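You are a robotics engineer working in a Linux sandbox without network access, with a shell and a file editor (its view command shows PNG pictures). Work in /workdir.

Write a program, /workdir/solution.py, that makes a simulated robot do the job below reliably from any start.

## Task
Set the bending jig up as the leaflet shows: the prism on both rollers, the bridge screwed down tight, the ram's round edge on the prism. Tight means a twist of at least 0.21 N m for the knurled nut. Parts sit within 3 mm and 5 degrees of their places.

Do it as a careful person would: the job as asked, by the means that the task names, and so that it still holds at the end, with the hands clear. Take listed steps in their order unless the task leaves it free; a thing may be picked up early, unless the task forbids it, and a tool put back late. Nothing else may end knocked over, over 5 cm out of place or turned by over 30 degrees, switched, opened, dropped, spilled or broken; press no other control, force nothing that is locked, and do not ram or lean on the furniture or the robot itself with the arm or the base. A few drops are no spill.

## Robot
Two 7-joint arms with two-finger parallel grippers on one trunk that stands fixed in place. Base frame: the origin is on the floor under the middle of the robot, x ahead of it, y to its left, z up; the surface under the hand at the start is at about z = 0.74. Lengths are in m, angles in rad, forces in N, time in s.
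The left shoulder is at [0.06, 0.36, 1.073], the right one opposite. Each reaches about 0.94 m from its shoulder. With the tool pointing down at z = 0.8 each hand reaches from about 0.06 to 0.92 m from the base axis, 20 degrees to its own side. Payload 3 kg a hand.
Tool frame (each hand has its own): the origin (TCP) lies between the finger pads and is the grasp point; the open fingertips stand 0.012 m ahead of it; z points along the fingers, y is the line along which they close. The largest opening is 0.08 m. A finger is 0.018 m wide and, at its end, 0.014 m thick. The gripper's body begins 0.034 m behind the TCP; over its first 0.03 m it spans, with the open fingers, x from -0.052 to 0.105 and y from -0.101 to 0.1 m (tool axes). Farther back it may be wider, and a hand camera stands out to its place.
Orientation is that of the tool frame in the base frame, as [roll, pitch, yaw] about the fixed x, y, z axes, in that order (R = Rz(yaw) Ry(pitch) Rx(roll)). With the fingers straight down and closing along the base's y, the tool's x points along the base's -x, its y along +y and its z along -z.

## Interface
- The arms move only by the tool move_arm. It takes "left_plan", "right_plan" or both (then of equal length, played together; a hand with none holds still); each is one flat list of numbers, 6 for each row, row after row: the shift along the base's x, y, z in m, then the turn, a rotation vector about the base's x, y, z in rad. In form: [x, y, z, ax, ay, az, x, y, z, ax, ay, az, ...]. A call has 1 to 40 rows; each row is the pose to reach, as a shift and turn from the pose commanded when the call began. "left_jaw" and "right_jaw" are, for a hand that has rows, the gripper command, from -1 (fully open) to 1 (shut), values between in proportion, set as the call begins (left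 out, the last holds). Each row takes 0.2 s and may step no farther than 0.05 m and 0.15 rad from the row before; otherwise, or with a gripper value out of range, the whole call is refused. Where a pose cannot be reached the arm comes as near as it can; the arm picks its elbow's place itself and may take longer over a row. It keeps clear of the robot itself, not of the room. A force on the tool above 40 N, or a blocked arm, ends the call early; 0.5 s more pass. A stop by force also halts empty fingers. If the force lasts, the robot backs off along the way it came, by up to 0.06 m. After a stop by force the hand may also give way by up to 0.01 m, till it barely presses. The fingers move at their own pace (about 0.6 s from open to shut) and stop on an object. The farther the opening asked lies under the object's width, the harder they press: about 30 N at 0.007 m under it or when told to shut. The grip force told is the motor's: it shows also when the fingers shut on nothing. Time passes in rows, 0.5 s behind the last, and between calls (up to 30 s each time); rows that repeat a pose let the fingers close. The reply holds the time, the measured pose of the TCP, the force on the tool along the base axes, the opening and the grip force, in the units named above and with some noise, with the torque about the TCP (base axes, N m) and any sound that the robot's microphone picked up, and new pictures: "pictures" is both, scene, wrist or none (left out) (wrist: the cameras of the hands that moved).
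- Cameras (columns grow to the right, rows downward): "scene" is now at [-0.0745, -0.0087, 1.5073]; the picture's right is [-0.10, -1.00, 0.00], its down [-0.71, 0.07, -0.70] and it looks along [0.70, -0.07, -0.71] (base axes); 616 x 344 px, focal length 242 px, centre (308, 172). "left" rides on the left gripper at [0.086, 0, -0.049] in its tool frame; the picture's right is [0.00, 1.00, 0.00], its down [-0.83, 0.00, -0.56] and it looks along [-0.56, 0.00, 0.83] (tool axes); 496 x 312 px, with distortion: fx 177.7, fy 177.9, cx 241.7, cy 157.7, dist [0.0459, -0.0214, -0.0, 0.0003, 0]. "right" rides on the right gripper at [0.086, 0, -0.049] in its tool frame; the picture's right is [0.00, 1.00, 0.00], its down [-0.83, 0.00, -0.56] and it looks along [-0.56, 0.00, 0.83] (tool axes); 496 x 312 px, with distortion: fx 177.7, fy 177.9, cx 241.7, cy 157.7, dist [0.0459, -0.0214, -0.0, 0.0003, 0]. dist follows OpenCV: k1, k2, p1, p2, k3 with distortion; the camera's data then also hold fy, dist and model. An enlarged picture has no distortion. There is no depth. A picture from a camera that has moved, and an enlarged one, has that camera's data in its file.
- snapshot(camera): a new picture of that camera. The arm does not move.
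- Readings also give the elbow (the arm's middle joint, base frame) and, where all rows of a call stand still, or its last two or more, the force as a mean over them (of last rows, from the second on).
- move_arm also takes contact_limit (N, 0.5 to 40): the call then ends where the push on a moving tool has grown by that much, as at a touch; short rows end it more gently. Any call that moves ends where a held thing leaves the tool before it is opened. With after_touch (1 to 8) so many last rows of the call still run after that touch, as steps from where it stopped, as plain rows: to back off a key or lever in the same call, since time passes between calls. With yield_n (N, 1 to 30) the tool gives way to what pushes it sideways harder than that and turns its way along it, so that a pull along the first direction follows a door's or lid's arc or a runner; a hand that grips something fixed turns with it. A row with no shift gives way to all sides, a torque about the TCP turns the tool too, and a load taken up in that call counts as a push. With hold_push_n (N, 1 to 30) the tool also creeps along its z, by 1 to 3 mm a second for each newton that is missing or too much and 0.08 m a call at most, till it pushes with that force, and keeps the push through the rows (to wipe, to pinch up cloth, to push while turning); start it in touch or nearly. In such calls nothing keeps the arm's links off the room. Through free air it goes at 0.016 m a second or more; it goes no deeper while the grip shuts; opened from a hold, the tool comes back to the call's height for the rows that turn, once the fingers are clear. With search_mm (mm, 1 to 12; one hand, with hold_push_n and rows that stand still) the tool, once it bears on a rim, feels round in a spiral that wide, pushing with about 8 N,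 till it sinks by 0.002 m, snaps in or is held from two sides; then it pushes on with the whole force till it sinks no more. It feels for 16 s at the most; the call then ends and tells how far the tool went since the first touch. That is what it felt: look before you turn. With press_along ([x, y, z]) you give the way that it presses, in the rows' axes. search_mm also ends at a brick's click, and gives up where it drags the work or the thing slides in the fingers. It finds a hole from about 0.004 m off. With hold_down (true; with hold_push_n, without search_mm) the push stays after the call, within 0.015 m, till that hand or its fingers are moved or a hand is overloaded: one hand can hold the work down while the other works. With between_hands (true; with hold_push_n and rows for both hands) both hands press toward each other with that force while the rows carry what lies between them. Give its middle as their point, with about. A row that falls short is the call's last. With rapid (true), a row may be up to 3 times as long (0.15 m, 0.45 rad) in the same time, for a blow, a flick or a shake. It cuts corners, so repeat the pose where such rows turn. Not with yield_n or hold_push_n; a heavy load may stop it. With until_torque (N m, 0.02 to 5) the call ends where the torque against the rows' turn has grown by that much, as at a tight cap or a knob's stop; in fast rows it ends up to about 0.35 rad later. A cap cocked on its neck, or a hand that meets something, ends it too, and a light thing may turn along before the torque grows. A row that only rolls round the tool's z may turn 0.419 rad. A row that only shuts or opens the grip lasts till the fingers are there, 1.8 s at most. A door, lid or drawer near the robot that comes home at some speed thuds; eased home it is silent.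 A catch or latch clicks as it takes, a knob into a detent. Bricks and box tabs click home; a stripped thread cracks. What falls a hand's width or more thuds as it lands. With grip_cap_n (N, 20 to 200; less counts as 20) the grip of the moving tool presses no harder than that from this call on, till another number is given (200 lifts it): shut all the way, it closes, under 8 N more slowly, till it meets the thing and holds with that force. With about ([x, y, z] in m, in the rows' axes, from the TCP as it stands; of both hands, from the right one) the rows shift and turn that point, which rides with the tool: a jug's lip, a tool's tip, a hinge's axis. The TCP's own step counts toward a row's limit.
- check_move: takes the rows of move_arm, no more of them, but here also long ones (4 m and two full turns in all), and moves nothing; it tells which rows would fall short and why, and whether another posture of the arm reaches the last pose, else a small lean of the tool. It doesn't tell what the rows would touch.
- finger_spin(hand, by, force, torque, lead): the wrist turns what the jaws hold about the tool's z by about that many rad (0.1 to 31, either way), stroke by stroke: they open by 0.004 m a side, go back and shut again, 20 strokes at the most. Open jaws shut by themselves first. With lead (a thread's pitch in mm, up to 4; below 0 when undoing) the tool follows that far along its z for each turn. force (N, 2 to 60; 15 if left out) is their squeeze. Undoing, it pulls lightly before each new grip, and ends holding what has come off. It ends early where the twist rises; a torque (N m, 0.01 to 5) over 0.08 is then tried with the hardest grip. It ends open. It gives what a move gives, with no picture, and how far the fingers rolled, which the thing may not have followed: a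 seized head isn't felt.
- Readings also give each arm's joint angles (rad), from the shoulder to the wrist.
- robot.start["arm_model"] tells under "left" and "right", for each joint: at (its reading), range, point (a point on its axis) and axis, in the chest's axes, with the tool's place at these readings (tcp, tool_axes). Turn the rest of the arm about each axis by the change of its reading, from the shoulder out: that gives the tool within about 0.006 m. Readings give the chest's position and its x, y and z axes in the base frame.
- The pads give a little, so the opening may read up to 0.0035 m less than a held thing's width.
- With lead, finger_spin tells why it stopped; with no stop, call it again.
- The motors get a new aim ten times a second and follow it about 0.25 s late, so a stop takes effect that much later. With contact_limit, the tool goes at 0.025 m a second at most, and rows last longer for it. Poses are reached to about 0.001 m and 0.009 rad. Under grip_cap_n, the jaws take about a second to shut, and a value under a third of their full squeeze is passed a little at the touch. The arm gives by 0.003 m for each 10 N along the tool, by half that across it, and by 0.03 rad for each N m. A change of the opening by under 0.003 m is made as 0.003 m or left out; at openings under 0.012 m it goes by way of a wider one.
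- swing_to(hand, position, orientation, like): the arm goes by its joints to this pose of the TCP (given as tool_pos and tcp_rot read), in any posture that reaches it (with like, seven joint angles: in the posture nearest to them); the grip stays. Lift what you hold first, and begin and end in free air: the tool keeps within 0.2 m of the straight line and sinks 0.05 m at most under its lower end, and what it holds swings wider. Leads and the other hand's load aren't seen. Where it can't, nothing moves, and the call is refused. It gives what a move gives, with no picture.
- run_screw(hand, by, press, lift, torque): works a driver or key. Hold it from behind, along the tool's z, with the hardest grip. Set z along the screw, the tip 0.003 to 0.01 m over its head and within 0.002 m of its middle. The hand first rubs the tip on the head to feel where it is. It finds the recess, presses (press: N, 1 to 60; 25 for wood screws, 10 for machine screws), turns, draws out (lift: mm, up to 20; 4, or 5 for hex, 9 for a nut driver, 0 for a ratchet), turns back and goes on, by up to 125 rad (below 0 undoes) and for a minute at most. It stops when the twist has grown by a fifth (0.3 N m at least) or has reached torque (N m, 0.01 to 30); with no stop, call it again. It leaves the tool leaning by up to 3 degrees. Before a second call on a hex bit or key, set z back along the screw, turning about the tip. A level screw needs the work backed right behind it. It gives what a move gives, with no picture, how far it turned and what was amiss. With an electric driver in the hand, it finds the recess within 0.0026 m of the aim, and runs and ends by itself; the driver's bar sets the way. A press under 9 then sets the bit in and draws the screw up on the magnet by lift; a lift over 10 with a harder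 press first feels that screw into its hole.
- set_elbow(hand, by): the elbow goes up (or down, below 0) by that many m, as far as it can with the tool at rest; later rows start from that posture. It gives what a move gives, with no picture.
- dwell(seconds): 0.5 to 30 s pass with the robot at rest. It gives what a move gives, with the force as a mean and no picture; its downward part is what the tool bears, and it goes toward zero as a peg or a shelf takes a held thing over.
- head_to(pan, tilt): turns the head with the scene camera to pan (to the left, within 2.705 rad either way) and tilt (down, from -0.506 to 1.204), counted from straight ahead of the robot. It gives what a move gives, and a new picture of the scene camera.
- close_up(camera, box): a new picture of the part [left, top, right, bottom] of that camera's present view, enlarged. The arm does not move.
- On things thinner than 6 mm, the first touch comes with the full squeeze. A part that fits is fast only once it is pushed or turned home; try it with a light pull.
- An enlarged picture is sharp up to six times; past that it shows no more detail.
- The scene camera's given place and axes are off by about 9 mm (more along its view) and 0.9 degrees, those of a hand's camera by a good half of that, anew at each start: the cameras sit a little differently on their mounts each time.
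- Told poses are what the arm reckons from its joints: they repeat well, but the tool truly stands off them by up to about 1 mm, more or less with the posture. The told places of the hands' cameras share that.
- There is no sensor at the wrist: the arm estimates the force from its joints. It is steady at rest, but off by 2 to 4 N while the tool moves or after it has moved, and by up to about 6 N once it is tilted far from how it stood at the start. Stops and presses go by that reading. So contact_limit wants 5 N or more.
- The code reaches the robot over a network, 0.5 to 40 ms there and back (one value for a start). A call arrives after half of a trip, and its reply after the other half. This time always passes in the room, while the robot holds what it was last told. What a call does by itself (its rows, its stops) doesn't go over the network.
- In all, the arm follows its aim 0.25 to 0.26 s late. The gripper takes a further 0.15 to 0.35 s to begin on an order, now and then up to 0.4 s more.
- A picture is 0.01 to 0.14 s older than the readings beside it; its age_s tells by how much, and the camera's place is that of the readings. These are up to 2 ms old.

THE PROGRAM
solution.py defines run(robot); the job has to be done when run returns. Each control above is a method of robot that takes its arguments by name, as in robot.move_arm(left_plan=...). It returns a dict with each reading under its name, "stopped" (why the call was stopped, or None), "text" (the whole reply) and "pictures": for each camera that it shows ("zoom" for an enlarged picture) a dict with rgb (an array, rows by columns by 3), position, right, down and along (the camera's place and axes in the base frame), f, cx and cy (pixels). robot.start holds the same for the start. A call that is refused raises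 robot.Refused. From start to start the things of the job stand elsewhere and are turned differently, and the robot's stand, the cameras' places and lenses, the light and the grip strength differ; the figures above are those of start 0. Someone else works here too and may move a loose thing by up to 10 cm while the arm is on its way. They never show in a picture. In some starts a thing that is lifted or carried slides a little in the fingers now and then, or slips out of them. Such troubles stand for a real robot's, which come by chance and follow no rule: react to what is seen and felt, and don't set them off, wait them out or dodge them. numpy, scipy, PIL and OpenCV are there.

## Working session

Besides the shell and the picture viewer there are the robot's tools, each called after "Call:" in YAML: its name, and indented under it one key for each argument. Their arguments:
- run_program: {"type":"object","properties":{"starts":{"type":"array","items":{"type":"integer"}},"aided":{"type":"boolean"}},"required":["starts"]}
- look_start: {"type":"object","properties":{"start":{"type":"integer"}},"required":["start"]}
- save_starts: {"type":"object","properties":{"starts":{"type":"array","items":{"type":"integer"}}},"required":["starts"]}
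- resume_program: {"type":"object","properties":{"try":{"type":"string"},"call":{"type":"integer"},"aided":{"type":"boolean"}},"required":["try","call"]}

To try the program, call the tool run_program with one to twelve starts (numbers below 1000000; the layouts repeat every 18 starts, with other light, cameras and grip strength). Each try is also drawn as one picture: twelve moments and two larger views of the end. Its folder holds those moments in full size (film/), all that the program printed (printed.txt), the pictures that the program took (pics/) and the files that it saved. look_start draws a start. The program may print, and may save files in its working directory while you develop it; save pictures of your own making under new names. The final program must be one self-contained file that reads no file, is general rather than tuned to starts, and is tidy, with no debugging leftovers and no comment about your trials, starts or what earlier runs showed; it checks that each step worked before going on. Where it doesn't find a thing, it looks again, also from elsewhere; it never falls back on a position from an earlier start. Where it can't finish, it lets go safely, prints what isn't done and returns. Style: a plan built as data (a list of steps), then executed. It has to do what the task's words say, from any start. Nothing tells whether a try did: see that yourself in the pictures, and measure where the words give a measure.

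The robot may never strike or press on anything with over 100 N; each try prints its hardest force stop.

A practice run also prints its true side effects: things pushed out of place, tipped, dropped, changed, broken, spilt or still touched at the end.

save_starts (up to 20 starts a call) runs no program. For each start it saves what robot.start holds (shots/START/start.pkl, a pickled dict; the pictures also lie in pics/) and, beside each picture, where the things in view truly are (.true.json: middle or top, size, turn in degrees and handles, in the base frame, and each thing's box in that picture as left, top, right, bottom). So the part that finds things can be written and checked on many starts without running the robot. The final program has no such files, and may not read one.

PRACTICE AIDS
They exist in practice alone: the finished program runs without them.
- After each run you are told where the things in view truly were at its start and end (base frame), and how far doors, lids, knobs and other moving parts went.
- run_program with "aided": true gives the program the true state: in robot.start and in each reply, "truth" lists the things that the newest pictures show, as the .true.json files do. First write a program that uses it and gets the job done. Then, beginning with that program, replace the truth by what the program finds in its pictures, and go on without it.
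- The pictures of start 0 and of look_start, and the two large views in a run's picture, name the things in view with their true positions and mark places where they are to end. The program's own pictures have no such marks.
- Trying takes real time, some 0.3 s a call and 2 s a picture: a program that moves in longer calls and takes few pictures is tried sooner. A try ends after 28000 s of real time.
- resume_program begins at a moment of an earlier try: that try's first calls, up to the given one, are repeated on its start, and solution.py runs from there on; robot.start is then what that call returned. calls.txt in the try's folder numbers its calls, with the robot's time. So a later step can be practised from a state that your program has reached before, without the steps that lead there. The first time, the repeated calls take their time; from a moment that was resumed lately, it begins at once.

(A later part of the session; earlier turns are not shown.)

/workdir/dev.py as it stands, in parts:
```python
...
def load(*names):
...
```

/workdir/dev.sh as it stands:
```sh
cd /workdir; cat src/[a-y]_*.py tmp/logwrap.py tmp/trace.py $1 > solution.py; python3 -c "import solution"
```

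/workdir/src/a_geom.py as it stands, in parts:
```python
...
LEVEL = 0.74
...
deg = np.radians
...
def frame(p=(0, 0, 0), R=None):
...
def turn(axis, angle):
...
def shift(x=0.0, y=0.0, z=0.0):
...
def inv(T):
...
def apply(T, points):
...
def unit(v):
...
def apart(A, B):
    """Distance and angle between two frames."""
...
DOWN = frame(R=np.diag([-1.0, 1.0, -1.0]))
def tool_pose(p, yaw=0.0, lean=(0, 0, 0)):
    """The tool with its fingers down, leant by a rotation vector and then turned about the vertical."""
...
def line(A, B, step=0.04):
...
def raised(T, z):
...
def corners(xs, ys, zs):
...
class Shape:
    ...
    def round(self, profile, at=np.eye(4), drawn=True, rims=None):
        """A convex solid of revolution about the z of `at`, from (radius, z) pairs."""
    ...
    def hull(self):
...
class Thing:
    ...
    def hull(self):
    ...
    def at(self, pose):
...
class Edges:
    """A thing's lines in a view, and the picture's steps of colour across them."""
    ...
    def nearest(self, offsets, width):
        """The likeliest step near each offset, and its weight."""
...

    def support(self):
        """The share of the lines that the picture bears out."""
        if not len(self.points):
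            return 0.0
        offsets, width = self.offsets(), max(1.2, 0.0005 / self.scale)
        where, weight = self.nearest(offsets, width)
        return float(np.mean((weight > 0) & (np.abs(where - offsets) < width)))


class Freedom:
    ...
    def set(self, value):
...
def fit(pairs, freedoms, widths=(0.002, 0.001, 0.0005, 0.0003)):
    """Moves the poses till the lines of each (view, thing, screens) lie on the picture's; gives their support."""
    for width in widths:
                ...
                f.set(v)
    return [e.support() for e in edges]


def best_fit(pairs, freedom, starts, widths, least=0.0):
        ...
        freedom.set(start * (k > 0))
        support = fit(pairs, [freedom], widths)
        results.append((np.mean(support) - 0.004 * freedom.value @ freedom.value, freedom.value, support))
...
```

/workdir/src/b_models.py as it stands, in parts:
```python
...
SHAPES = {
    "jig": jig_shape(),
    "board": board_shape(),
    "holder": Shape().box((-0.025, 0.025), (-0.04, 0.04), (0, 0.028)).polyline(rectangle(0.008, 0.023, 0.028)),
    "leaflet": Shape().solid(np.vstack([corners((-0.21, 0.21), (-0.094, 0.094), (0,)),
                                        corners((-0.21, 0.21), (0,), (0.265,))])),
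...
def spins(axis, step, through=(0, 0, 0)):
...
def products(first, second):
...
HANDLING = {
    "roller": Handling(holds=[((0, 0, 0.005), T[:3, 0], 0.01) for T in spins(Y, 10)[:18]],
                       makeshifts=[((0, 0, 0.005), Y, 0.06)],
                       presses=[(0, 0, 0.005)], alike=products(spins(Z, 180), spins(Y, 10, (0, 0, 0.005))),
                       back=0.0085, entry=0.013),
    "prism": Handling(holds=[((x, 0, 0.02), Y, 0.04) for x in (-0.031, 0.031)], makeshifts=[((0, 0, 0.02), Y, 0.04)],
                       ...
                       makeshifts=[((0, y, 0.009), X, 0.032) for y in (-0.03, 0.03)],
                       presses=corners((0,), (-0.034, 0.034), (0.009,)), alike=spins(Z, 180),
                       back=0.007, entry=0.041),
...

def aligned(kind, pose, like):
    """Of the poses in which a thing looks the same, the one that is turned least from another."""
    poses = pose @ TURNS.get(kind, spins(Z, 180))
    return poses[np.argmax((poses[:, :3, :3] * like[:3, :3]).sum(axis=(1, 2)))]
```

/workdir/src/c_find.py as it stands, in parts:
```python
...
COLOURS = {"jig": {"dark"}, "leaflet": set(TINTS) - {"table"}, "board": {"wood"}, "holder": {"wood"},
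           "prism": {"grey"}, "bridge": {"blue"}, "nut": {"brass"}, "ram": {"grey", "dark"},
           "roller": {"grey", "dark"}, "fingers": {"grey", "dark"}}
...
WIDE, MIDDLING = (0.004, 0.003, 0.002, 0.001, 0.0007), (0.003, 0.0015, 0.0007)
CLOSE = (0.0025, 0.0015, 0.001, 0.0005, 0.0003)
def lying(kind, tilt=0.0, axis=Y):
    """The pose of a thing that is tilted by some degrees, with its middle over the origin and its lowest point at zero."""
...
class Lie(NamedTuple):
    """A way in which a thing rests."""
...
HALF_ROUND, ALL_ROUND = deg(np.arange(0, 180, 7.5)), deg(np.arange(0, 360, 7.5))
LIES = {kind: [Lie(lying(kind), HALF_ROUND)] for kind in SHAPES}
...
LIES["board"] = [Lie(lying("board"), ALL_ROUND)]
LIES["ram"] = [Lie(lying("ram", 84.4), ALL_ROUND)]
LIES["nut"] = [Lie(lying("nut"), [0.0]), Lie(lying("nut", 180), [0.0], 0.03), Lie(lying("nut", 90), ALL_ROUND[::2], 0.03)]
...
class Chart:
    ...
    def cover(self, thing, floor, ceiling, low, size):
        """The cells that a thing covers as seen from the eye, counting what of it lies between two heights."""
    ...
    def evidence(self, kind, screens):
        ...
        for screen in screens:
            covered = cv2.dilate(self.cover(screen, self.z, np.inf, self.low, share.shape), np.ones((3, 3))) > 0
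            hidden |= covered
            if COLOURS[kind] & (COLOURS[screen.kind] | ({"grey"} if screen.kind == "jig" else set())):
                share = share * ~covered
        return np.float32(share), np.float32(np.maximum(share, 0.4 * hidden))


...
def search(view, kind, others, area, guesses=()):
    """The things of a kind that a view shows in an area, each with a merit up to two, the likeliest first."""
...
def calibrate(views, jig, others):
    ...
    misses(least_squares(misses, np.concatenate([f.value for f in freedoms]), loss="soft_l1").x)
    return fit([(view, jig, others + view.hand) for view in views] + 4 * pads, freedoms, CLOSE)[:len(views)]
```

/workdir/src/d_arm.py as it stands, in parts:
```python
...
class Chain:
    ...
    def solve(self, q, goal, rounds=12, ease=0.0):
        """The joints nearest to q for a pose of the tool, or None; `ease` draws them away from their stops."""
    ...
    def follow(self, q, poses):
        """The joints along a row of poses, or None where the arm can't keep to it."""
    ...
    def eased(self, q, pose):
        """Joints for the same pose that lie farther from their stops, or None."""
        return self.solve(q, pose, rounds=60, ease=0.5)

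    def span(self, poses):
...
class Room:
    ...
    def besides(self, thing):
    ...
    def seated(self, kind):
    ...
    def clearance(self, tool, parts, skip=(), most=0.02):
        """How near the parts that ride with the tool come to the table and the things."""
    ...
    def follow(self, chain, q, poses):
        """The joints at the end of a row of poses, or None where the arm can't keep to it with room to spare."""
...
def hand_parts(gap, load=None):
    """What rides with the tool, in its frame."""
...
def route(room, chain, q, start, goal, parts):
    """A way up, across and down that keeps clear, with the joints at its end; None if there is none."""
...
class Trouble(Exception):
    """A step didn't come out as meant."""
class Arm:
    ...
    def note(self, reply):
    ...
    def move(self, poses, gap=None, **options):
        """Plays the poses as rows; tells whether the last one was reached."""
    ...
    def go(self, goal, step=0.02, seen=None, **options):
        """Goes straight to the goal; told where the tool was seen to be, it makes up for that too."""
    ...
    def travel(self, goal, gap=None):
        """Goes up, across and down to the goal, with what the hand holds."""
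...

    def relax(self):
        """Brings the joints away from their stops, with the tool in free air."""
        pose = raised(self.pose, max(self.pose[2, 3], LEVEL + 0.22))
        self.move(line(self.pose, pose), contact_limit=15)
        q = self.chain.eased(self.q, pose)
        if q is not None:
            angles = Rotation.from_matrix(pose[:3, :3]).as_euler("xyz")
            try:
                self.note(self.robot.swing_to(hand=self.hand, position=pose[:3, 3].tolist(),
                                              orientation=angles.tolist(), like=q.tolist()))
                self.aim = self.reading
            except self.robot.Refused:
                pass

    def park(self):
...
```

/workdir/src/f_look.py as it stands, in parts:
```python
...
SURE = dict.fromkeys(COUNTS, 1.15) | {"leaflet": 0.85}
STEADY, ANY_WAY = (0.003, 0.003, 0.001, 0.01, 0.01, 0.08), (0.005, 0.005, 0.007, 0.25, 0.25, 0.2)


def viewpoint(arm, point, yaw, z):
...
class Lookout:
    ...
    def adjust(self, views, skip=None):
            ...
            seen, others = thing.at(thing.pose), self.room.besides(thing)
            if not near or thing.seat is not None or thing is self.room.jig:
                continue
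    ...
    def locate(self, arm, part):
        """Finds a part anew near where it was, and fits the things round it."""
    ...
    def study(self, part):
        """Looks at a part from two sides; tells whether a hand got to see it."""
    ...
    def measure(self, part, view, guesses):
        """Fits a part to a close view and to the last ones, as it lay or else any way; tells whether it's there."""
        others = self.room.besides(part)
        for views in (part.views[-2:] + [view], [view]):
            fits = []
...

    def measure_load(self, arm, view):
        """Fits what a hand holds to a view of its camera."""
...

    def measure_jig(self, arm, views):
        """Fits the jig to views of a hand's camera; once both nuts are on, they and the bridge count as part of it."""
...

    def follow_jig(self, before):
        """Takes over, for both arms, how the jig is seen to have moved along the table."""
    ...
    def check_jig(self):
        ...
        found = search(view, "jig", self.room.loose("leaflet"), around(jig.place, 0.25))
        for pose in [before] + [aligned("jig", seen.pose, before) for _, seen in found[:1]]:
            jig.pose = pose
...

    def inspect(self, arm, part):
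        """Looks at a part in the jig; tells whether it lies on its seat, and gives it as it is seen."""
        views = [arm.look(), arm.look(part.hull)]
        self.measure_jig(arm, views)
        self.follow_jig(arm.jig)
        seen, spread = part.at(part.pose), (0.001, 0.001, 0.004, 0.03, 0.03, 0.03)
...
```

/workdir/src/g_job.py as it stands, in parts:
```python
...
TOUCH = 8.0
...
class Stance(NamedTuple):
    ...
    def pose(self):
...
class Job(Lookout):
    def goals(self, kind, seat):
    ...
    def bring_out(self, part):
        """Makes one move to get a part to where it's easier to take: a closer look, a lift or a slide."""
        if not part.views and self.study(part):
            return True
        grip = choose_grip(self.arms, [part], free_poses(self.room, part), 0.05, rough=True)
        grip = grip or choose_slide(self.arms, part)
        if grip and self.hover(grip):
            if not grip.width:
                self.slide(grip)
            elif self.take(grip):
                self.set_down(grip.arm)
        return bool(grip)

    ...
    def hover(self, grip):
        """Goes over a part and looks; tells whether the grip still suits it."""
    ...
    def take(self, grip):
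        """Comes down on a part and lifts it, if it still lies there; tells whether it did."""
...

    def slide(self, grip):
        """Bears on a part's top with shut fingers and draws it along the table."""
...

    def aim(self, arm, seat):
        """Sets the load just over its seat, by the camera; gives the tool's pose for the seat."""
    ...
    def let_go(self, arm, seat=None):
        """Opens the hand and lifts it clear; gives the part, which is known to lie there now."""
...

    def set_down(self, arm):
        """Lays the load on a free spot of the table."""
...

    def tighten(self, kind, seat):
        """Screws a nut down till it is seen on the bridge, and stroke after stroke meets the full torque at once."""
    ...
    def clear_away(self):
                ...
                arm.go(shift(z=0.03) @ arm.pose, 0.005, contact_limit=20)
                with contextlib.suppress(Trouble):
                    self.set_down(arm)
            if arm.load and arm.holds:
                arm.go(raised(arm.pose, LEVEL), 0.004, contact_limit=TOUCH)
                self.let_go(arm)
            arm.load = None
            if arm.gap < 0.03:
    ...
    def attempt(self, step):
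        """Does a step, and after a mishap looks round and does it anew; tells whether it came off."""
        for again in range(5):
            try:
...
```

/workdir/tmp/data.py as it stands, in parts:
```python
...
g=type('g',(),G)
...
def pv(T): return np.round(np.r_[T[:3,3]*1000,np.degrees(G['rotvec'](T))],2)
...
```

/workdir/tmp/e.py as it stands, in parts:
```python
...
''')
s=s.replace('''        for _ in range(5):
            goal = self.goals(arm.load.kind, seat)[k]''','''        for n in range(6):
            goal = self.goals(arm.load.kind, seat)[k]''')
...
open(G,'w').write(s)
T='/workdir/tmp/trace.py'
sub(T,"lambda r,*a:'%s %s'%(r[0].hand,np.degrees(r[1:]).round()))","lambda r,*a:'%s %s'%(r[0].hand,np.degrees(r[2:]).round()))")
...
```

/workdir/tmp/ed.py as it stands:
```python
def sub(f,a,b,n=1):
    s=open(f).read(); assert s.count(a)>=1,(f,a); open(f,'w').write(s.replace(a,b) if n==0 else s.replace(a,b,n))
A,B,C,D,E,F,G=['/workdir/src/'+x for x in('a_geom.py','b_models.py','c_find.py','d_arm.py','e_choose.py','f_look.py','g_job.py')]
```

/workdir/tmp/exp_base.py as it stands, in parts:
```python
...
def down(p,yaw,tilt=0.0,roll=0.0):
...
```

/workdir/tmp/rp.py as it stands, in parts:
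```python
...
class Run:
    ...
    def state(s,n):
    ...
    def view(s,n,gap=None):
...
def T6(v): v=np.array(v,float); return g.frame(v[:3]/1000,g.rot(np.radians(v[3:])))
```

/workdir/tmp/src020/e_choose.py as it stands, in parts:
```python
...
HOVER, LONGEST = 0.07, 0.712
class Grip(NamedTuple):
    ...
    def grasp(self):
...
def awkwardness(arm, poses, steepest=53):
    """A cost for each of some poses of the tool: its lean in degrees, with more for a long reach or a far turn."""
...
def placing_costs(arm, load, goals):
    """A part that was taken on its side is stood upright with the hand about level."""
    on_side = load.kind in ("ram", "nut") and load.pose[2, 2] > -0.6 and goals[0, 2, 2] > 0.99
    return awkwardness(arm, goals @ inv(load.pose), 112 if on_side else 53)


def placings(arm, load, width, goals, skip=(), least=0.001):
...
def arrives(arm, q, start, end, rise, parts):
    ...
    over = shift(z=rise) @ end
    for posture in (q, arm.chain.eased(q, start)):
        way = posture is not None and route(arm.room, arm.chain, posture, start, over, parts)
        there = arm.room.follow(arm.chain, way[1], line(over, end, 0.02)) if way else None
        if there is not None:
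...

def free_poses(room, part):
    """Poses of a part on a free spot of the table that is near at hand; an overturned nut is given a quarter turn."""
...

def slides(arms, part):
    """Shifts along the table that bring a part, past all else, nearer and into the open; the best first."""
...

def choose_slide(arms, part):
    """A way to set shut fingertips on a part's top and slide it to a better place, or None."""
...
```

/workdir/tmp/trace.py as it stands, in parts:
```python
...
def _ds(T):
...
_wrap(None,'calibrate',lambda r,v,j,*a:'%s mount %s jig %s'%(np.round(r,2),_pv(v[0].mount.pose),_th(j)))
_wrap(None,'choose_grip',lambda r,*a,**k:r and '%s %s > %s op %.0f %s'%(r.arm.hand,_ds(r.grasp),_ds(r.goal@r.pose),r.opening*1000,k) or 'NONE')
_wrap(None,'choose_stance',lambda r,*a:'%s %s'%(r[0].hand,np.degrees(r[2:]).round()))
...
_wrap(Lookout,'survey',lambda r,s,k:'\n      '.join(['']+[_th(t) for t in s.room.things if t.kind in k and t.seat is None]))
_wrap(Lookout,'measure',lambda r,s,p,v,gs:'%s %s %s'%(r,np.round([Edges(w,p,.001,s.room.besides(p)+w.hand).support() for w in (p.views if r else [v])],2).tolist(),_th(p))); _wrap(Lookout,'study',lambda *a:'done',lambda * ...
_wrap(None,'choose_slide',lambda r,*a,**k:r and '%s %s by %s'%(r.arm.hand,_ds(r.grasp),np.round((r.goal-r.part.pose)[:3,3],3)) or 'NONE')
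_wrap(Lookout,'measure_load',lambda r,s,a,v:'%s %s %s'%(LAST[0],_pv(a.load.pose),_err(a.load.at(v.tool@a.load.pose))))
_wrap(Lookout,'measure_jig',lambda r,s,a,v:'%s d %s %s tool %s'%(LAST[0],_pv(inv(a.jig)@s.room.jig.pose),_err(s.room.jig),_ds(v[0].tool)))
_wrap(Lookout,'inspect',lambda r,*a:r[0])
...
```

View /workdir/tmp/m.png

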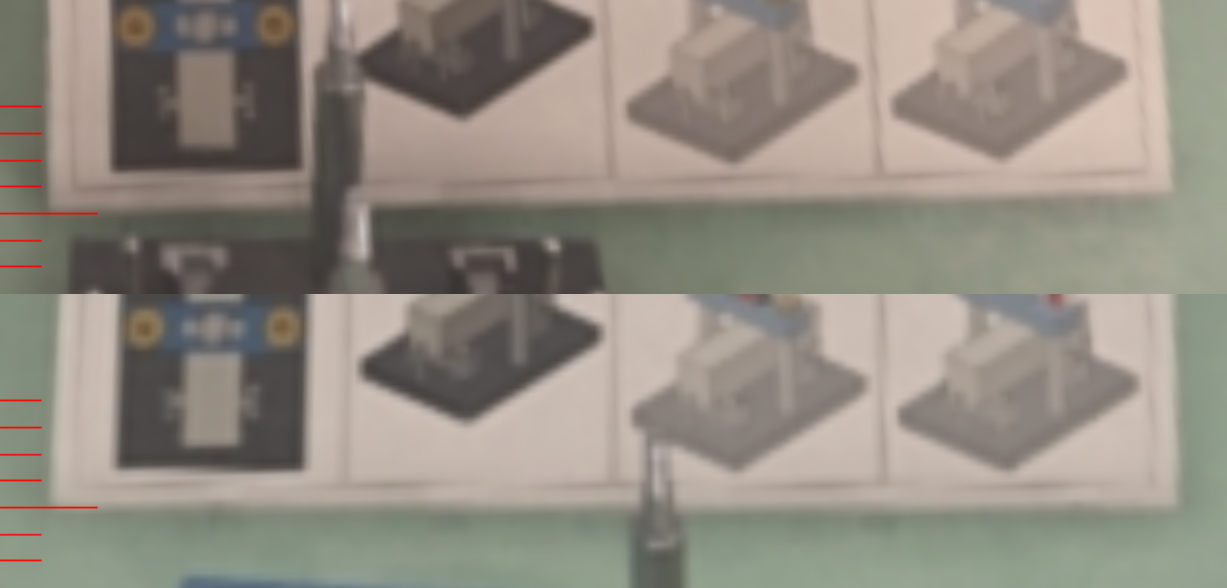

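```bash
cd /workdir/tmp && rm -rf src021 && cp -r ../src src021 && cat > e1.py <<'E'
from ed import *
# pooled support
sub(A,'''    def support(self):
        """The share of the lines that the picture bears out."""
        if not len(self.points):
            return 0.0
        offsets, width = self.offsets(), max(1.2, 0.0005 / self.scale)
        where, weight = self.nearest(offsets, width)
        return float(np.mean((weight > 0) & (np.abs(where - offsets) < width)))
''','''    def borne_out(self):
        """Which of the lines' points lie on a step of the picture."""
        if not len(self.points):
            return []
        offsets, width = self.offsets(), max(1.2, 0.0005 / self.scale)
        where, weight = self.nearest(offsets, width)
        return (weight > 0) & (np.abs(where - offsets) < width)


def supports(edges):
    """For each view, the share of the lines that it bears out."""
    points = [np.concatenate([e.borne_out() for e in same]) for _, same in itertools.groupby(edges, lambda e: e.view)]
    return [float(p.sum() / max(len(p), 1)) for p in points]
''')
sub(A,'''lie on the picture's; gives their support."""''','''lie on the picture's; gives their edges."""''')
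sub(A,"    return [e.support() for e in edges]\n","    return edges\n")
sub(A,"support = fit(pairs, [freedom], widths)","support = supports(fit(pairs, [freedom], widths))")
sub(C,"    return fit([(view, jig, others + view.hand) for view in views] + 4 * pads, freedoms, CLOSE)[:len(views)]",
 "    edges = fit([(view, jig, others + view.hand) for view in views] + 4 * pads, freedoms, CLOSE)\n    return supports(edges[:len(views)])")
# screens
sub(C,'''            covered = cv2.dilate(self.cover(screen, self.z, np.inf, self.low, share.shape), np.ones((3, 3))) > 0
            hidden |= covered
            if COLOURS[kind] & (COLOURS[screen.kind] | ({"grey"} if screen.kind == "jig" else set())):
                share = share * ~covered
''','''            hidden |= cv2.dilate(self.cover(screen, self.z, np.inf, self.low, share.shape), np.ones((3, 3))) > 0
            if COLOURS[kind] & (COLOURS[screen.kind] | ({"grey"} if screen.kind == "jig" else set())):
                margin = np.ones((2 * round(0.003 / self.step) + 1,) * 2)
                share = share * (cv2.dilate(self.cover(screen, 0, np.inf, self.low, share.shape), margin) == 0)
''')
sub(C,"    for _ in range(5):\n        _, peak","    for _ in range(8):\n        _, peak")
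sub(C,'''LIES["ram"] = [Lie(lying("ram", 84.4), ALL_ROUND)]''','''LIES["bridge"] += [Lie(lying("bridge", 90), HALF_ROUND, 0.05)]
LIES["ram"] = [Lie(lying("ram", 84.4), ALL_ROUND), Lie(lying("ram", 90, X), ALL_ROUND, 0.12)]''')
sub(B,"presses=corners((0,), (-0.034, 0.034), (0.009,))","presses=corners((0,), (-0.034, 0.034, -0.056, 0.056), (0.009,))")
sub(B,'''

def aligned(''','''THIN = {"bridge": Z, "ram": X}


def on_edge(part):
    """Whether a flat part stands on a narrow side."""
    return part.kind in THIN and abs(part.pose[2, :3] @ THIN[part.kind]) < 0.3


def aligned(''')
# measure
sub(F,"if not near or thing.seat is not None or thing is self.room.jig:",'if not near or thing.seat is not None or thing.kind in ("jig", "leaflet"):')
s=open(F).read(); a=s.index("        others = self.room.besides(part)\n        for views in (part.views"); b=s.index("    def measure_load")
s=s[:a]+'''        others, fits = self.room.besides(part), []
        series = [(0, part.views[-2:] + [view])] + [(0.05, [view])] * bool(part.views)
        freedoms = (0, STEADY, 3), (0.08, ANY_WAY, 8)
        for (doubt, spread, starts), (alone, views), guess in itertools.product(freedoms, series, guesses):
            seen = part.at(guess.pose)
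            support = refine(seen, views, others, spread, starts, widths=CLOSE)
            sunk, way = max(LEVEL - seen.bottom, 0), view.pose[:3, 3] - seen.middle
            if min(support) > 0.5:
                fits.append((np.mean(support) - doubt - alone - 25 * sunk, frame(way * sunk / way[2]) @ seen.pose, views))
            if min(support) > (0.92 if part.kind == "nut" else 0.85) or max(support) < 0.2:
                break
        if fits:
            _, pose, part.views = max(fits, key=lambda found: found[0])
            part.pose = aligned(part.kind, pose, part.pose)
        return bool(fits)

'''+s[b:]
a=s.index("    def measure_jig"); b=s.index("    def follow_jig")
s=s[:a]+'''    def measure_jig(self, arm, views, skip=None):
        """Fits the jig to views of a hand's camera, with the help of the bridge and the nuts that are on it."""
        jig, about, fits = self.room.jig, arm.jig @ shift(z=0.06), []
        marks = [thing for thing in self.room.seated("bridge") + self.room.seated("nut") if thing is not skip]
        others = self.room.things + ([arm.load.at(views[0].tool @ arm.load.pose)] if arm.load else [])
        for doubt, scale, starts, widths in ((0, 1, 4, CLOSE), (0.05, 3, 24, WIDE[:2] + CLOSE[1:])):
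            jig.pose = arm.jig
            support = np.mean(refine(jig, views, others, scale * ASTRAY, starts, about, widths, marks, 0))
            fits.append((support - doubt, jig.pose))
            if support > 0.7:
                break
        support, jig.pose = max(fits, key=lambda found: found[0])
        if support < 0.4:
            raise Trouble("the jig doesn't show where it stood")
        if arm.load and arm.load.kind == "nut":  # the bridge has some play on the posts
            refine(jig, views, others, ASTRAY / 5, 1, about, CLOSE[2:])

'''+s[b:]
s=s.replace('''(0.005, 0.005, 0.007, 0.25, 0.25, 0.2)
''','''(0.005, 0.005, 0.007, 0.25, 0.25, 0.2)
ASTRAY = np.array([0.0025, 0.0025, 0.0015, 0.005, 0.005, 0.01])  # how far an arm's reckoning changes with its posture
''')
s=s.replace("        self.measure_jig(arm, views)\n        self.follow_jig","        self.measure_jig(arm, views, part)\n        self.follow_jig")
a=s.index("        for pose in [before] + [aligned("); b=s.index("    def inspect")
s=s[:a]+'''        guesses = [(before, 0.3, 0), (before, 1, 0.1)] + [(aligned("jig", t.pose, before), 1, 0.1) for _, t in found[:1]]
        for jig.pose, scale, doubt in guesses:
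            spread = scale * np.array([0.01, 0.01, 0, 0, 0, 0.15])
            support = refine(jig, [view], self.room.things, spread, 8, None, WIDE, marks, 0)[0]
            fits.append((support - doubt, jig.pose))
        jig.pose = max(fits, key=lambda found: found[0])[1]
        distance, angle = apart(jig.pose, before)
        if distance > 0.004 or angle > deg(2):
            self.follow_jig(before)
        jig.pose = self.arms[-1].jig

'''+s[b:]
open(F,'w').write(s)
sub('/workdir/tmp/trace.py',"Edges(w,p,.001,s.room.besides(p)+w.hand).support()","supports([Edges(w,p,.001,s.room.besides(p)+w.hand)])[0]")
sub('/workdir/tmp/trace.py',"lambda r,s,a,v:'%s d %s %s tool","lambda r,s,a,v,*x:'%s d %s %s tool")
E
python3 e1.py && cat > u5.py <<'E'
# replay measure_jig calls in aim of traced runs
from rp import *
import time
W={'roller':.0087,'prism':.0399,'bridge':.0317,'nut':.027,'ram':.0439}
LOG=[]; _r=G['refine']
def refine(*a,**k):
    r=_r(*a,**k); LOG.append(np.round(r,2).tolist()); return r
G['refine']=refine
for name in sys.argv[1:]:
    R=Run(name); L=open(R.d+'/trace.txt').read().split('\n'); seen=set()
    for i,l in enumerate(L):
        if '=====' in l: step=l.split('=====')[1]
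        m=re.match(r'\s*(\d+)\s+\d+\s+measure_jig (\[.*?\]) d (\[.*?\])',l); m2=re.search(r'measure_load \[.*?\] (\[.*?\]) err (\[.*?\])',L[i-1])
        if not(m and m2): continue
        kind=next(k for k in W if re.search('(the|a) (right |left )?%s'%k,step[:22]))
        if kind in('roller',) or sum(s==step for s,_ in seen)>1: continue
        n=int(m[1]); seen.add((step,n)); room=R.state(n)
        w=max(k for k in R.L if k<n and 'zoom' not in R.L[k]['pic']['file']); views=[R.view(n,W[kind]),R.view(w,W[kind])]; arm=views[0].arm
        arm.load=g.Thing(kind,g.SHAPES[kind],T6(eval(m2[1]))); del LOG[:]; t0=time.time()
        try: R.job.measure_jig(arm,views)
        except g.Trouble as e: print(e)
        tr=[t for t in R.start['truth'] if 'jig' in t['name']][0]
        e=(room.jig.middle-tr['centre'])*1000-eval(m2[2])
        print(name[4:],n,kind,'old',m[2],eval(m[3])[:3],'new',LOG,pv(g.inv(arm.jig)@room.jig.pose)[:3].round(1),'rel',e.round(1),'%.1fs'%(time.time()-t0))
E
(OMP_NUM_THREADS=1 python3 u5.py 021_start5 021_start41 021_start42 > o1.txt 2>&1 &  OMP_NUM_THREADS=1 python3 u5.py 021_start8 021_start47 021_start49 > o2.txt 2>&1; wait); cat o1.txt o2.txt
```

```text
start5 202 prism old [0.81, 0.86] [1.1, 0.1, 0.4] new [[0.81, 0.86]] [1.1 0.1 0.4] rel [ 0.4 -0.4  1.1] 0.7s
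start5 204 prism old [0.91, 0.83] [1.1, 0.1, 0.7] new [[0.9, 0.83]] [1.1 0.1 0.7] rel [-0.4 -0.4  1.5] 0.7s
start5 225 bridge old [0.88, 0.74] [0.5, 0.8, 0.4] new [[0.88, 0.74]] [0.5 0.8 0.4] rel [-1.   0.4  0.9] 0.5s
start5 227 bridge old [0.85, 0.74] [0.4, 0.7, 0.4] new [[0.84, 0.74]] [0.4 0.7 0.4] rel [-0.9 -0.5  0.7] 0.6s
start5 280 nut old [0.96, 0.86] [-0.3, 0.1, 0.4] new [[0.85, 0.91], [0.54, 0.75]] [-0.6  0.1  0.3] rel [-0.6  0.2  0. ] 1.0s
start5 282 nut old [0.96, 0.86] [-0.3, 0.1, 0.3] new [[0.88, 0.9], [0.91, 0.8]] [-0.4  0.2  0.2] rel [-0.6 -0.1 -0.1] 1.1s
start5 479 nut old [0.79, 0.68] [-0.0, -3.5, 0.0] new [[0.61, 0.37], [0.85, 0.93], [0.77, 0.94]] [-7.  -4.2 -3.4] rel [-2.6  1.   1.4] 8.4s
start5 481 nut old [0.94, 0.77] [-0.0, -3.3, -0.0] new [[0.76, 0.41], [0.86, 0.67], [0.84, 0.79]] [-7.4 -3.2 -2. ] rel [-1.4  2.   2.7] 9.1s
start41 99 prism old [0.91, 0.8] [-0.5, -0.4, 0.8] new [[0.91, 0.79]] [-0.5 -0.4  0.8] rel [-0.2 -0.7  1.8] 0.6s
start41 101 prism old [0.84, 0.79] [-0.5, -0.2, 0.9] new [[0.84, 0.79]] [-0.5 -0.2  0.9] rel [-0.2 -1.3  1.5] 0.6s
start42 109 prism old [0.92, 0.94] [0.5, -1.4, -0.7] new [[0.92, 0.92]] [ 0.5 -1.4 -0.7] rel [-0.1  1.   0.7] 0.3s
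start42 111 prism old [0.91, 0.76] [0.3, -1.2, 0.1] new [[0.91, 0.76]] [ 0.3 -1.2  0.1] rel [-0.2  0.9  1.6] 0.6s
start42 134 bridge old [0.79, 0.74] [0.7, 0.8, -0.2] new [[0.79, 0.74]] [ 0.7  0.8 -0.2] rel [-0.2 -0.5  1.4] 0.5s
start42 136 bridge old [0.77, 0.76] [0.7, 0.8, -0.3] new [[0.77, 0.76]] [ 0.7  0.8 -0.3] rel [-0.9  0.1  0.9] 0.5s
start42 194 nut old [0.74, 0.79] [0.2, -0.2, -0.2] new [[0.87, 0.8], [0.83, 0.79]] [ 0.1 -0.1 -0.6] rel [-0.1  0.2  0.4] 1.0s
start42 196 nut old [1.0, 0.77] [0.1, -0.2, -0.2] new [[0.96, 0.77], [1.0, 0.68]] [ 0.   0.6 -0.7] rel [ 0.1 -0.1  1.2] 1.1s
start42 310 nut old [0.58, 0.78] [-0.7, 1.2, -0.3] new [[0.67, 0.76], [0.5, 0.72]] [-0.7  1.5  0.1] rel [-0.1 -0.2  0.4] 1.4s
start42 312 nut old [0.83, 0.74] [-0.6, 1.3, -0.3] new [[0.86, 0.76], [0.83, 0.72]] [-0.1  1.9 -0.1] rel [ 0.  -0.9 -0.2] 1.5s
start42 415 ram old [0.61, 0.82, 0.82, 0.95, 0.61, 0.9, 0.9, 0.96] [0.5, 1.0, -0.8] new [[0.89, 0.91]] [ 0.5  1.  -0.8] rel [ 0.2  0.2 -0.3] 1.3s
start42 417 ram old [0.96, 0.98, 0.92, 0.62, 0.57, 0.55, 0.61, 0.65] [1.3, 0.4, -0.1] new [[0.75, 0.63], [0.79, 0.56]] [ 1.3  0.4 -0.1] rel [-0.3 -0.5  0.1] 10.7s
start8 101 prism old [0.85, 0.84] [-0.4, -1.3, 0.9] new [[0.86, 0.84]] [-0.4 -1.3  0.9] rel [ 0.4 -0.7  1.3] 0.7s
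start8 103 prism old [0.85, 0.86] [-0.5, -1.2, 0.9] new [[0.85, 0.86]] [-0.5 -1.2  0.9] rel [ 0.1 -0.8  1.9] 0.7s
start8 124 bridge old [0.68, 0.73] [0.4, 0.7, 0.4] new [[0.68, 0.73]] [0.4 0.7 0.4] rel [-0.2 -0.7  0.2] 0.6s
start8 126 bridge old [0.74, 0.74] [0.7, 0.6, 0.5] new [[0.74, 0.74]] [0.7 0.6 0.5] rel [-0.4 -0.1  0.4] 0.6s
start8 148 nut old [1.0, 0.84] [-0.4, 0.8, 0.2] new [[0.94, 0.9], [1.0, 0.84]] [-0.3  1.  -0. ] rel [-0.3 -0.3 -0. ] 0.6s
start8 150 nut old [1.0, 0.86] [-0.3, 0.8, 0.2] new [[0.87, 0.87], [0.95, 0.84]] [-0.2  1.1 -0.1] rel [-1.1  0.2  0. ] 1.1s
start8 312 nut old [0.97, 0.75] [0.2, 0.2, 0.2] new [[0.96, 0.78], [0.95, 0.75]] [0.2 0.6 0. ] rel [ 0.5  0.3 -0.2] 1.1s
start8 314 nut old [0.92, 0.7] [0.1, -0.1, 0.0] new [[0.98, 0.77], [1.0, 0.75]] [ 0.4  0.5 -0.2] rel [-0.   0.3 -0.2] 1.1s
start8 425 ram old [0.4, 0.89, 0.87, 0.98, 0.54, 0.89, 0.91, 0.95] [0.5, -1.1, 0.9] new [[0.83, 0.84]] [ 0.5 -1.1  0.9] rel [ 0.2 -0.5 -0.1] 1.2s
start8 427 ram old [0.61, 0.83, 0.91, 0.83, 0.58, 0.82, 0.89, 0.8] [0.7, -1.1, 1.2] new [[0.81, 0.76]] [ 0.7 -1.1  1.2] rel [ 0.5 -0.5  0.9] 1.2s
start47 113 prism old [0.78, 0.7] [0.4, -0.7, 0.2] new [[0.78, 0.71]] [ 0.4 -0.7  0.2] rel [-0.3 -0.1  1.4] 0.5s
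start47 115 prism old [0.83, 0.63] [0.3, -0.6, 0.3] new [[0.84, 0.65]] [ 0.4 -0.7  0.2] rel [0.  0.  1.2] 0.6s
start47 137 bridge old [0.7, 0.72] [-0.1, 1.3, 0.2] new [[0.7, 0.72]] [-0.1  1.3  0.2] rel [0.1 0.  0.9] 0.5s
start47 139 bridge old [0.77, 0.67] [-0.4, 1.1, 0.3] new [[0.77, 0.67]] [-0.4  1.1  0.3] rel [-0.7  0.6  0.3] 0.5s
start47 163 nut old [0.93, 0.75] [0.2, -0.7, 0.0] new [[0.85, 0.8], [0.78, 0.74]] [ 0.2 -0.4 -0.1] rel [-0.  -0.1  0.4] 1.1s
start47 165 nut old [1.0, 0.76] [0.3, -0.7, 0.1] new [[0.89, 0.74], [0.5, 0.65]] [ 0.4 -0.2  0. ] rel [0.3 0.6 0. ] 1.2s
start47 267 nut old [0.8, 0.67] [0.5, 0.4, 0.1] new [[0.84, 0.73], [0.79, 0.69]] [ 0.5  0.5 -0.1] rel [-0.2  0.   0.2] 1.1s
start47 269 nut old [0.86, 0.67] [0.6, 0.4, 0.3] new [[0.84, 0.73], [0.81, 0.65]] [ 0.7  0.6 -0.1] rel [ 0.4 -0.2  0.2] 1.1s
start47 390 ram old [0.67, 0.83, 0.87, 0.21, 0.5, 0.71, 0.75, 0.5] [1.0, -0.0, -0.1] new [[0.66, 0.65], [0.66, 0.63]] [ 1.  -0.  -0.1] rel [0.2 0.2 0.9] 8.8s
start47 392 ram old [0.0, 0.87, 0.83, 0.51, 0.67, 0.64, 0.75, 0.17] [1.0, -0.1, -0.4] new [[0.72, 0.56], [0.74, 0.51]] [ 1.  -0.1 -0.4] rel [0.2 0.4 1.4] 8.5s
start49 121 prism old [0.73, 0.75] [0.0, -0.2, -0.2] new [[0.73, 0.75]] [ 0.  -0.2 -0.2] rel [ 0.4 -0.3 -0.8] 0.5s
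start49 123 prism old [0.77, 0.61] [-0.0, -0.1, 1.1] new [[0.76, 0.59], [0.87, 0.68]] [-0.1 -0.1  1.9] rel [-0.4 -0.7  1. ] 4.2s
start49 146 bridge old [0.75, 0.74] [0.4, -0.0, 0.6] new [[0.76, 0.75]] [ 0.4 -0.   0.6] rel [-0.8 -0.2  0.7] 0.5s
start49 148 bridge old [0.8, 0.7] [0.3, 0.2, 0.5] new [[0.8, 0.7]] [0.3 0.2 0.5] rel [-0.7  0.3 -0.2] 0.5s
start49 169 nut old [0.74, 0.86] [0.3, 0.2, 0.4] new [[0.95, 0.87], [0.85, 0.76]] [0.1 0.5 0.8] rel [-0.2 -0.8  0.4] 1.0s
start49 171 nut old [1.0, 0.87] [0.3, 0.1, 0.4] new [[0.97, 0.83], [1.0, 0.73]] [0.1 0.6 1.3] rel [ 0.1 -0.6  0.1] 1.0s
start49 288 nut old [0.86, 0.71] [0.1, 0.6, 0.8] new [[0.9, 0.78], [0.84, 0.72]] [0.2 0.7 1.1] rel [-0.3 -0.2  0.7] 1.0s
start49 290 nut old [0.98, 0.71] [0.2, 0.7, 0.7] new [[0.97, 0.79], [0.96, 0.74]] [0.2 0.9 0.9] rel [-0.2  0.1  0.5] 1.0s
start49 401 ram old [0.2, 0.91, 0.75, 0.95, 0.8, 0.67, 0.42, 0.95] [0.0, 0.1, 1.0] new [[0.9, 0.83]] [0.  0.1 1. ] rel [-1.  -0.2  1. ] 1.0s
start49 403 ram old [0.0, 0.83, 0.93, 0.98, 0.2, 0.67, 0.58, 0.95] [-0.1, -0.3, 1.3] new [[0.95, 0.78]] [-0.1 -0.3  1.2] rel [-0.7 -0.4  1.7] 1.0s
```

```bash
cd /workdir/tmp && cat > e2.py <<'E'
from ed import *
sub(D,'''    def relax(self):
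        """Brings the joints away from their stops, with the tool in free air."""
        pose = raised(self.pose, max(self.pose[2, 3], LEVEL + 0.22))
        self.move(line(self.pose, pose), contact_limit=15)
        q = self.chain.eased(self.q, pose)
        if q is not None:
            angles = Rotation.from_matrix(pose[:3, :3]).as_euler("xyz")
            try:
                self.note(self.robot.swing_to(hand=self.hand, position=pose[:3, 3].tolist(),
                                              orientation=angles.tolist(), like=q.tolist()))
                self.aim = self.reading
            except self.robot.Refused:
                pass
''','''    def relax(self):
        """Brings the joints away from their stops, with the tool in free air."""
        q, pose = self.chain.eased(self.q, self.pose)
        if self.move(line(self.pose, pose), contact_limit=15) and q is not None:
            angles = Rotation.from_matrix(pose[:3, :3]).as_euler("xyz")
            with contextlib.suppress(self.robot.Refused):
                self.note(self.robot.swing_to(hand=self.hand, position=pose[:3, 3].tolist(),
                                              orientation=angles.tolist(), like=q.tolist()))
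                self.aim = self.reading
''')
sub(D,'''        """Joints for the same pose that lie farther from their stops, or None."""
        return self.solve(q, pose, rounds=60, ease=0.5)
''','''        """Joints that lie farther from their stops, or None, and their pose: the given one, lifted into free air."""
        pose = raised(pose, max(pose[2, 3], LEVEL + 0.22))
        return self.solve(q, pose, rounds=60, ease=0.5), pose
''')
sub(E,'''    for posture in (q, arm.chain.eased(q, start)):
        way = posture is not None and route(arm.room, arm.chain, posture, start, over, parts)
''','''    for posture, pose in ((q, start), arm.chain.eased(q, start)):
        way = posture is not None and route(arm.room, arm.chain, posture, pose, over, parts)
''')
sub(E,'''    """A part that was taken on its side is stood upright with the hand about level."""
    on_side = load.kind in ("ram", "nut") and load.pose[2, 2] > -0.6 and goals[0, 2, 2] > 0.99
    return awkwardness(arm, goals @ inv(load.pose), 112 if on_side else 53)
''','''    """The ram is taken lying, and so is stood upright with the hand about level."""
    return awkwardness(arm, goals @ inv(load.pose), 112 if load.kind == "ram" and goals[0, 2, 2] > 0.99 else 53)
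''')
s=open(E).read(); a=s.index("def free_poses"); b=s.index("def slides")
s=s[:a]+'''def free_spot(room, part):
    """A point of the table that is free and near at hand."""
    low, high = np.maximum(room.area[0] + 0.1, (0.42, -0.34)), np.minimum(room.area[1] - 0.1, (0.64, 0.34))
    spots = corners(np.arange(low[0], high[0], 0.02), np.arange(low[1], high[1], 0.02), (LEVEL,))
    space = np.min([thing.distance(spots + 0.01 * Z) for thing in room.besides(part)], axis=0)
    return spots[np.argmax(np.minimum(space, 0.13) - 0.1 * np.linalg.norm(spots - part.middle, axis=1))]


def free_poses(room, part):
    """Poses of a part on a free spot; an overturned nut is given a quarter turn."""
    yaws, lie = np.arange(0, 360, 15), LIES[part.kind][0].pose
    if part.kind == "ram":
        yaws = np.arange(90, 271, 15)
    elif part.kind == "nut" and part.pose[2, 2] < 0.9:
        lie = lying("nut", 103 if part.pose[2, 2] < -0.5 else 18)  # so far over that it falls the rest of the way
    lies = frame(free_spot(room, part)) @ np.array([turn(Z, deg(yaw)) for yaw in yaws]) @ lie
    return products(lies, HANDLING[part.kind].alike if lie[2, 2] < 0.99 or part.kind == "roller" else [np.eye(4)])


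def as_held(arm):
    """Poses of a hand's load on a free spot, however it lies, for which the fingers point straight down."""
    depth = max(apply(arm.load.pose, arm.load.shape.vertices)[:, 2].max(), 0.0135)
    spot = free_spot(arm.room, arm.load.at(arm.pose @ arm.load.pose))
    return frame(spot + depth * Z) @ spins(Z, 15) @ DOWN @ arm.load.pose


'''+s[b:]
a=s.index("def choose_slide")
s=s[:a]+'''def choose_push(arms, part, points, ways):
    """A way to set the lowest edge of the shut fingers on one of the points and move it one of the ways, or None."""
    room, hand, options, starts = arms[0].room, hand_parts(0), [], []
    for point in points:
        poses = np.array([tool_pose(point, yaw, pitch * Y) @ shift(0.0088 * np.sign(pitch), 0, -0.012)
                          for yaw in deg(np.arange(0, 360, 15)) for pitch in deg(np.arange(-40, 41, 5))])
        off_middle = 300 * np.linalg.norm((point - part.middle)[:2])
        options += [(cost + off_middle, arm, pose) for arm in arms for cost, pose in zip(awkwardness(arm, poses), poses)]
    for cost, arm, pose in sorted(options, key=lambda option: option[0]):
        grip = Grip(arm, part, inv(part.pose) @ pose, 0.0)
        if len(starts) > 8 or not ways or not np.isfinite(cost):
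            break
        if room.clearance(pose, hand, [part], 0.004) > 0.003 and open_above(grip):
            q = arrives(arm, arm.q, arm.pose, pose, HOVER, hand)
            starts += [(grip, q)] * (q is not None)
    for way, (grip, q) in itertools.product(ways, starts):
        poses = line(grip.grasp, frame(way) @ grip.grasp, 0.015)
        if all(room.clearance(T, hand, [part], 0.004) > 0.003 for T in poses):
            if room.follow(grip.arm.chain, q, poses) is not None:
                return grip._replace(goal=frame(way) @ part.pose)
    return None


def choose_slide(arms, part):
    """A way to bear on a part's top and draw it to a better place, or None."""
    skin = apply(part.pose, part.shape.skin)
    tops = [np.r_[point[:2], skin[np.linalg.norm((skin - point)[:, :2], axis=1) < 0.016, 2].max() + 0.002]
            for point in apply(part.pose, HANDLING[part.kind].presses)]
    return choose_push(arms, part, tops, slides(arms, part) if part.bottom < LEVEL + 0.003 else [])


def choose_tipping(arms, part):
    """A way to push a part that stands on edge over, toward the side where it has more room, or None."""
    across, top = unit(part.pose[:3, :3] @ THIN[part.kind] * (1, 1, 0)), part.hull[:, 2].max()
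    for way in sorted((across, -across), key=lambda way: -arms[0].room.clearance(frame(0.035 * way + 0.02 * Z), [part])):
        start = np.r_[(part.middle - 0.03 * way)[:2], top - 0.011]
        if grip := choose_push(arms, part, [start], [0.05 * way + 0.009 * Z]):
            return grip
    return None
'''
s=s.replace('''key=lambda way: -arms[0].room.clearance(frame(0.035 * way + 0.02 * Z), [part])):''','''key=cramp):''').replace('''    across, top = unit(''','''    def cramp(way):
        return -min(thing.distance(apply(frame(0.03 * way), part.hull)).min() for thing in arms[0].room.besides(part))

    across, top = unit(''')
open(E,'w').write(s)

sub(G,'''        """Makes one move to get a part to where it's easier to take: a closer look, a lift or a slide."""
        if not part.views and self.study(part):
            return True
        grip = choose_grip(self.arms, [part], free_poses(self.room, part), 0.05, rough=True)
        grip = grip or choose_slide(self.arms, part)
        if grip and self.hover(grip):
            if not grip.width:
                self.slide(grip)
''','''        """Makes one move to get a part to lie where it's easier to take: a closer look, a lift or a push."""
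        if not part.views and self.study(part):
            return True
        if on_edge(part):
            grip = choose_tipping(self.arms, part)
        else:
            grip = choose_grip(self.arms, [part], free_poses(self.room, part), 0.05, rough=True)
        grip = grip or choose_slide(self.arms, part)
        if grip and self.hover(grip):
            if not grip.width:
                self.push(grip)
''')
s=open(G).read(); a=s.index("    def slide(self"); b=s.index("    def aim(self")
s=s[:a]+'''    def push(self, grip):
        """Moves a part with shut fingers: a rising push from the side tips it over, a level one draws it by its top."""
        arm, part, way = grip.arm, grip.part, frame((grip.goal - grip.part.pose)[:3, 3])
        arm.go(shift(z=HOVER) @ grip.grasp)
        if way[2, 3] > 0.005:
            if arm.go(grip.grasp, 0.004, contact_limit=TOUCH):
                arm.go(way @ grip.grasp, 0.004, contact_limit=TOUCH)
        else:
            arm.go(shift(z=-0.008) @ grip.grasp, 0.004, contact_limit=TOUCH)
            if arm.stop and apart(arm.pose, grip.grasp)[0] < 0.008:
                arm.go(shift(*way[:2, 3]) @ arm.wanted, 0.005, hold_push_n=12, press_along=[0, 0, -1])
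        arm.go(shift(z=HOVER) @ frame(arm.pose[:3, 3], grip.grasp[:3, :3]), 0.01)
        part.pose, part.views = shift(*(arm.pose - grip.grasp)[:2, 3]) @ part.pose, []
        self.locate(arm, part)

    def carry(self, arm, goals, rise):
        """Brings the load over the best of the goals; gives that goal's number."""
        for _, k in placings(arm, arm.load, arm.width, goals, least=-0.002):
            end = goals[k] @ inv(arm.load.pose)
            if arrives(arm, arm.q, arm.pose, end, rise, hand_parts(arm.gap, arm.load)) is not None:
                arm.travel(shift(z=rise) @ end)
                return k
        raise Trouble(f"the {arm.load.kind} can't be put down the way it lies in the hand")

'''+s[b:]
a=s.index("    def set_down(self"); b=s.index("    def tighten(self")
s=s[:a]+'''    def set_down(self, arm, goals):
        """Lays the load on the table, in one of some poses."""
        goal = goals[self.carry(arm, goals, 0.05)]
        arm.go(shift(z=-0.055) @ arm.wanted, 0.004, contact_limit=TOUCH)
        self.let_go(arm).pose = goal

'''+s[b:]
s=s.replace('''            elif self.take(grip):
                self.set_down(grip.arm)
''','''            elif self.take(grip):
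                self.set_down(grip.arm, goals)
''').replace('''        if on_edge(part):
            grip = choose_tipping(self.arms, part)
        else:
            grip = choose_grip(self.arms, [part], free_poses(self.room, part), 0.05, rough=True)
''','''        goals = free_poses(self.room, part)
        grip = choose_tipping(self.arms, part) if on_edge(part) else choose_grip(self.arms, [part], goals, 0.05, True)
''').replace('''                with contextlib.suppress(Trouble):
                    self.set_down(arm)
            if arm.load and arm.holds:
                arm.go(raised(arm.pose, LEVEL), 0.004, contact_limit=TOUCH)
                self.let_go(arm)
''','''                with contextlib.suppress(Trouble):
                    self.set_down(arm, free_poses(self.room, arm.load.at(arm.pose @ arm.load.pose)))
            if arm.load and arm.holds:
                self.set_down(arm, as_held(arm))
''').replace("for again in range(5):","for again in range(8):")
open(G,'w').write(s)
sub('/workdir/tmp/trace.py',"_wrap(Job,'slide',","_wrap(Job,'push',")
sub('/workdir/tmp/trace.py',"_wrap(None,'choose_slide',","_wrap(None,'choose_push',")
sub('/workdir/tmp/trace.py',"op %.0f %s'%(r.arm.hand,_ds(r.grasp),_ds(r.goal@r.pose),r.opening*1000,k)","op %.0f %s'%(r.arm.hand,_ds(r.grasp),_ds(r.goal@r.pose),r.opening*1000,'rough' if a[4:] else '')")
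E
python3 e2.py && cd .. && sh dev.sh && cat tmp/t6.py | head -30; grep -n "resume\|robot.start" src/*.py | head
```

```text
from p1 import *
job=mkjob(int(sys.argv[1])); room=job.room
nut=room.loose('nut')[0]; seat=g.SEATS['near nut'][1]
for k in ('roller','roller','prism','bridge'):
    s=[v for v in g.SEATS.values() if v[0]==k][len(room.seated(k))]; room.swap(room.loose(k)[0],g.Seated(k,room.jig,s[1]))
nut.pose=g.shift(*nut.place[:2],g.LEVEL)@g.lying('nut',180)
for _ in range(3):
    t0=time.time(); c=job.grip_for([nut],seat); 
    if c: print('direct',c.arm.hand,desc(c.grasp),desc(c.goal@c.pose),pv(g.inv(c.pose)),time.time()-t0); break
    c=g.choose_grip(job.arms,[nut],g.free_poses(room,nut),0.05,True)
    print('relay',c and (c.arm.hand,desc(c.grasp),desc(c.goal@c.pose),pv(g.inv(c.pose)), pv(c.goal)),time.time()-t0)
    if not c: break
    y=g.heading(c.goal[:3,2]); nut.pose=g.shift(*nut.at(c.goal).middle[:2],g.LEVEL)@g.turn(g.Z,y)@g.lying('nut',90)
src/a_geom.py:291:        self.whole = View(robot.start["pictures"][name], self.mount)
src/d_arm.py:203:        self.chain, self.camera = Chain(robot.start, hand), Camera(robot, hand)
src/d_arm.py:207:        self.note(robot.start)
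```

```bash
cd /workdir/tmp && cat p1.py | head -60
```

```text
from data import *
import time
W=pickle.load(open('/workdir/tmp/worlds.pkl','rb'))
def mkjob(n):
    st,T,area=W[n]; job=g.Job(type('R',(),dict(start=st))); room=job.room; room.things=[g.Thing(k,g.SHAPES[k],p) for k,p in T]; room.jig=room.things[0]; room.area=area
    if room.jig.pose[0,1]<0: room.jig.pose=room.jig.pose@g.turn(g.Z,np.pi)
    for a in job.arms:
        way=g.route(g.Room(),a.chain,a.q,a.pose,a.rest,g.hand_parts(.08)); a.q=way[1]; a.reading=a.aim=a.rest
    return job
def world(n): j=mkjob(n); return j.room,j.arms
def desc(T):
    y,l=g.yaw_and_lean(T); return '%.0f/%.0f'%(np.degrees(y),np.degrees(np.linalg.norm(l)))
def dry(job,full):
    room,arms=job.room,job.arms; out=[]
    def bring_out(p):
        c=g.choose_grip(arms,[p],g.free_poses(room,p),0.05,True) or g.choose_slide(arms,p)
        if c: out.append('%s %s %s %s>%s %s'%('RELAY' if c.width else 'SLIDE',p.kind,c.arm.hand[0],desc(c.grasp),desc(c.goal@c.pose),np.round((c.pose if c.width else c.goal-p.pose)[:3,3]*1000))); p.pose=c.goal
        else: out.append('STUCK %s %s'%(p.kind,np.round(p.middle,3)))
        return bool(c)
    job.bring_out=bring_out; job.make_room(list(g.SEATS.values())); out.append('::')
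    for kind,seat in g.SEATS.values():
        for _ in range(3):
            c=job.grip_for(room.loose(kind),seat)
            if c or not bring_out(room.loose(kind)[0]): break
        p=c.part if c else room.loose(kind)[0]
        if full or not c: out.append(kind[:3]+(' %s %s>%s'%(c.arm.hand[0],desc(c.grasp),desc(c.goal@c.pose)) if c else ' NONE'))
        room.swap(p,g.Seated(kind,room.jig,seat))
    return ' | '.join(out)
if __name__=='__main__':
  for n in [int(a) for a in sys.argv[1:]] or range(18):
    t0=time.time(); print(n,dry(mkjob(n),len(sys.argv)>1),'%.0fs'%(time.time()-t0),flush=True)
```

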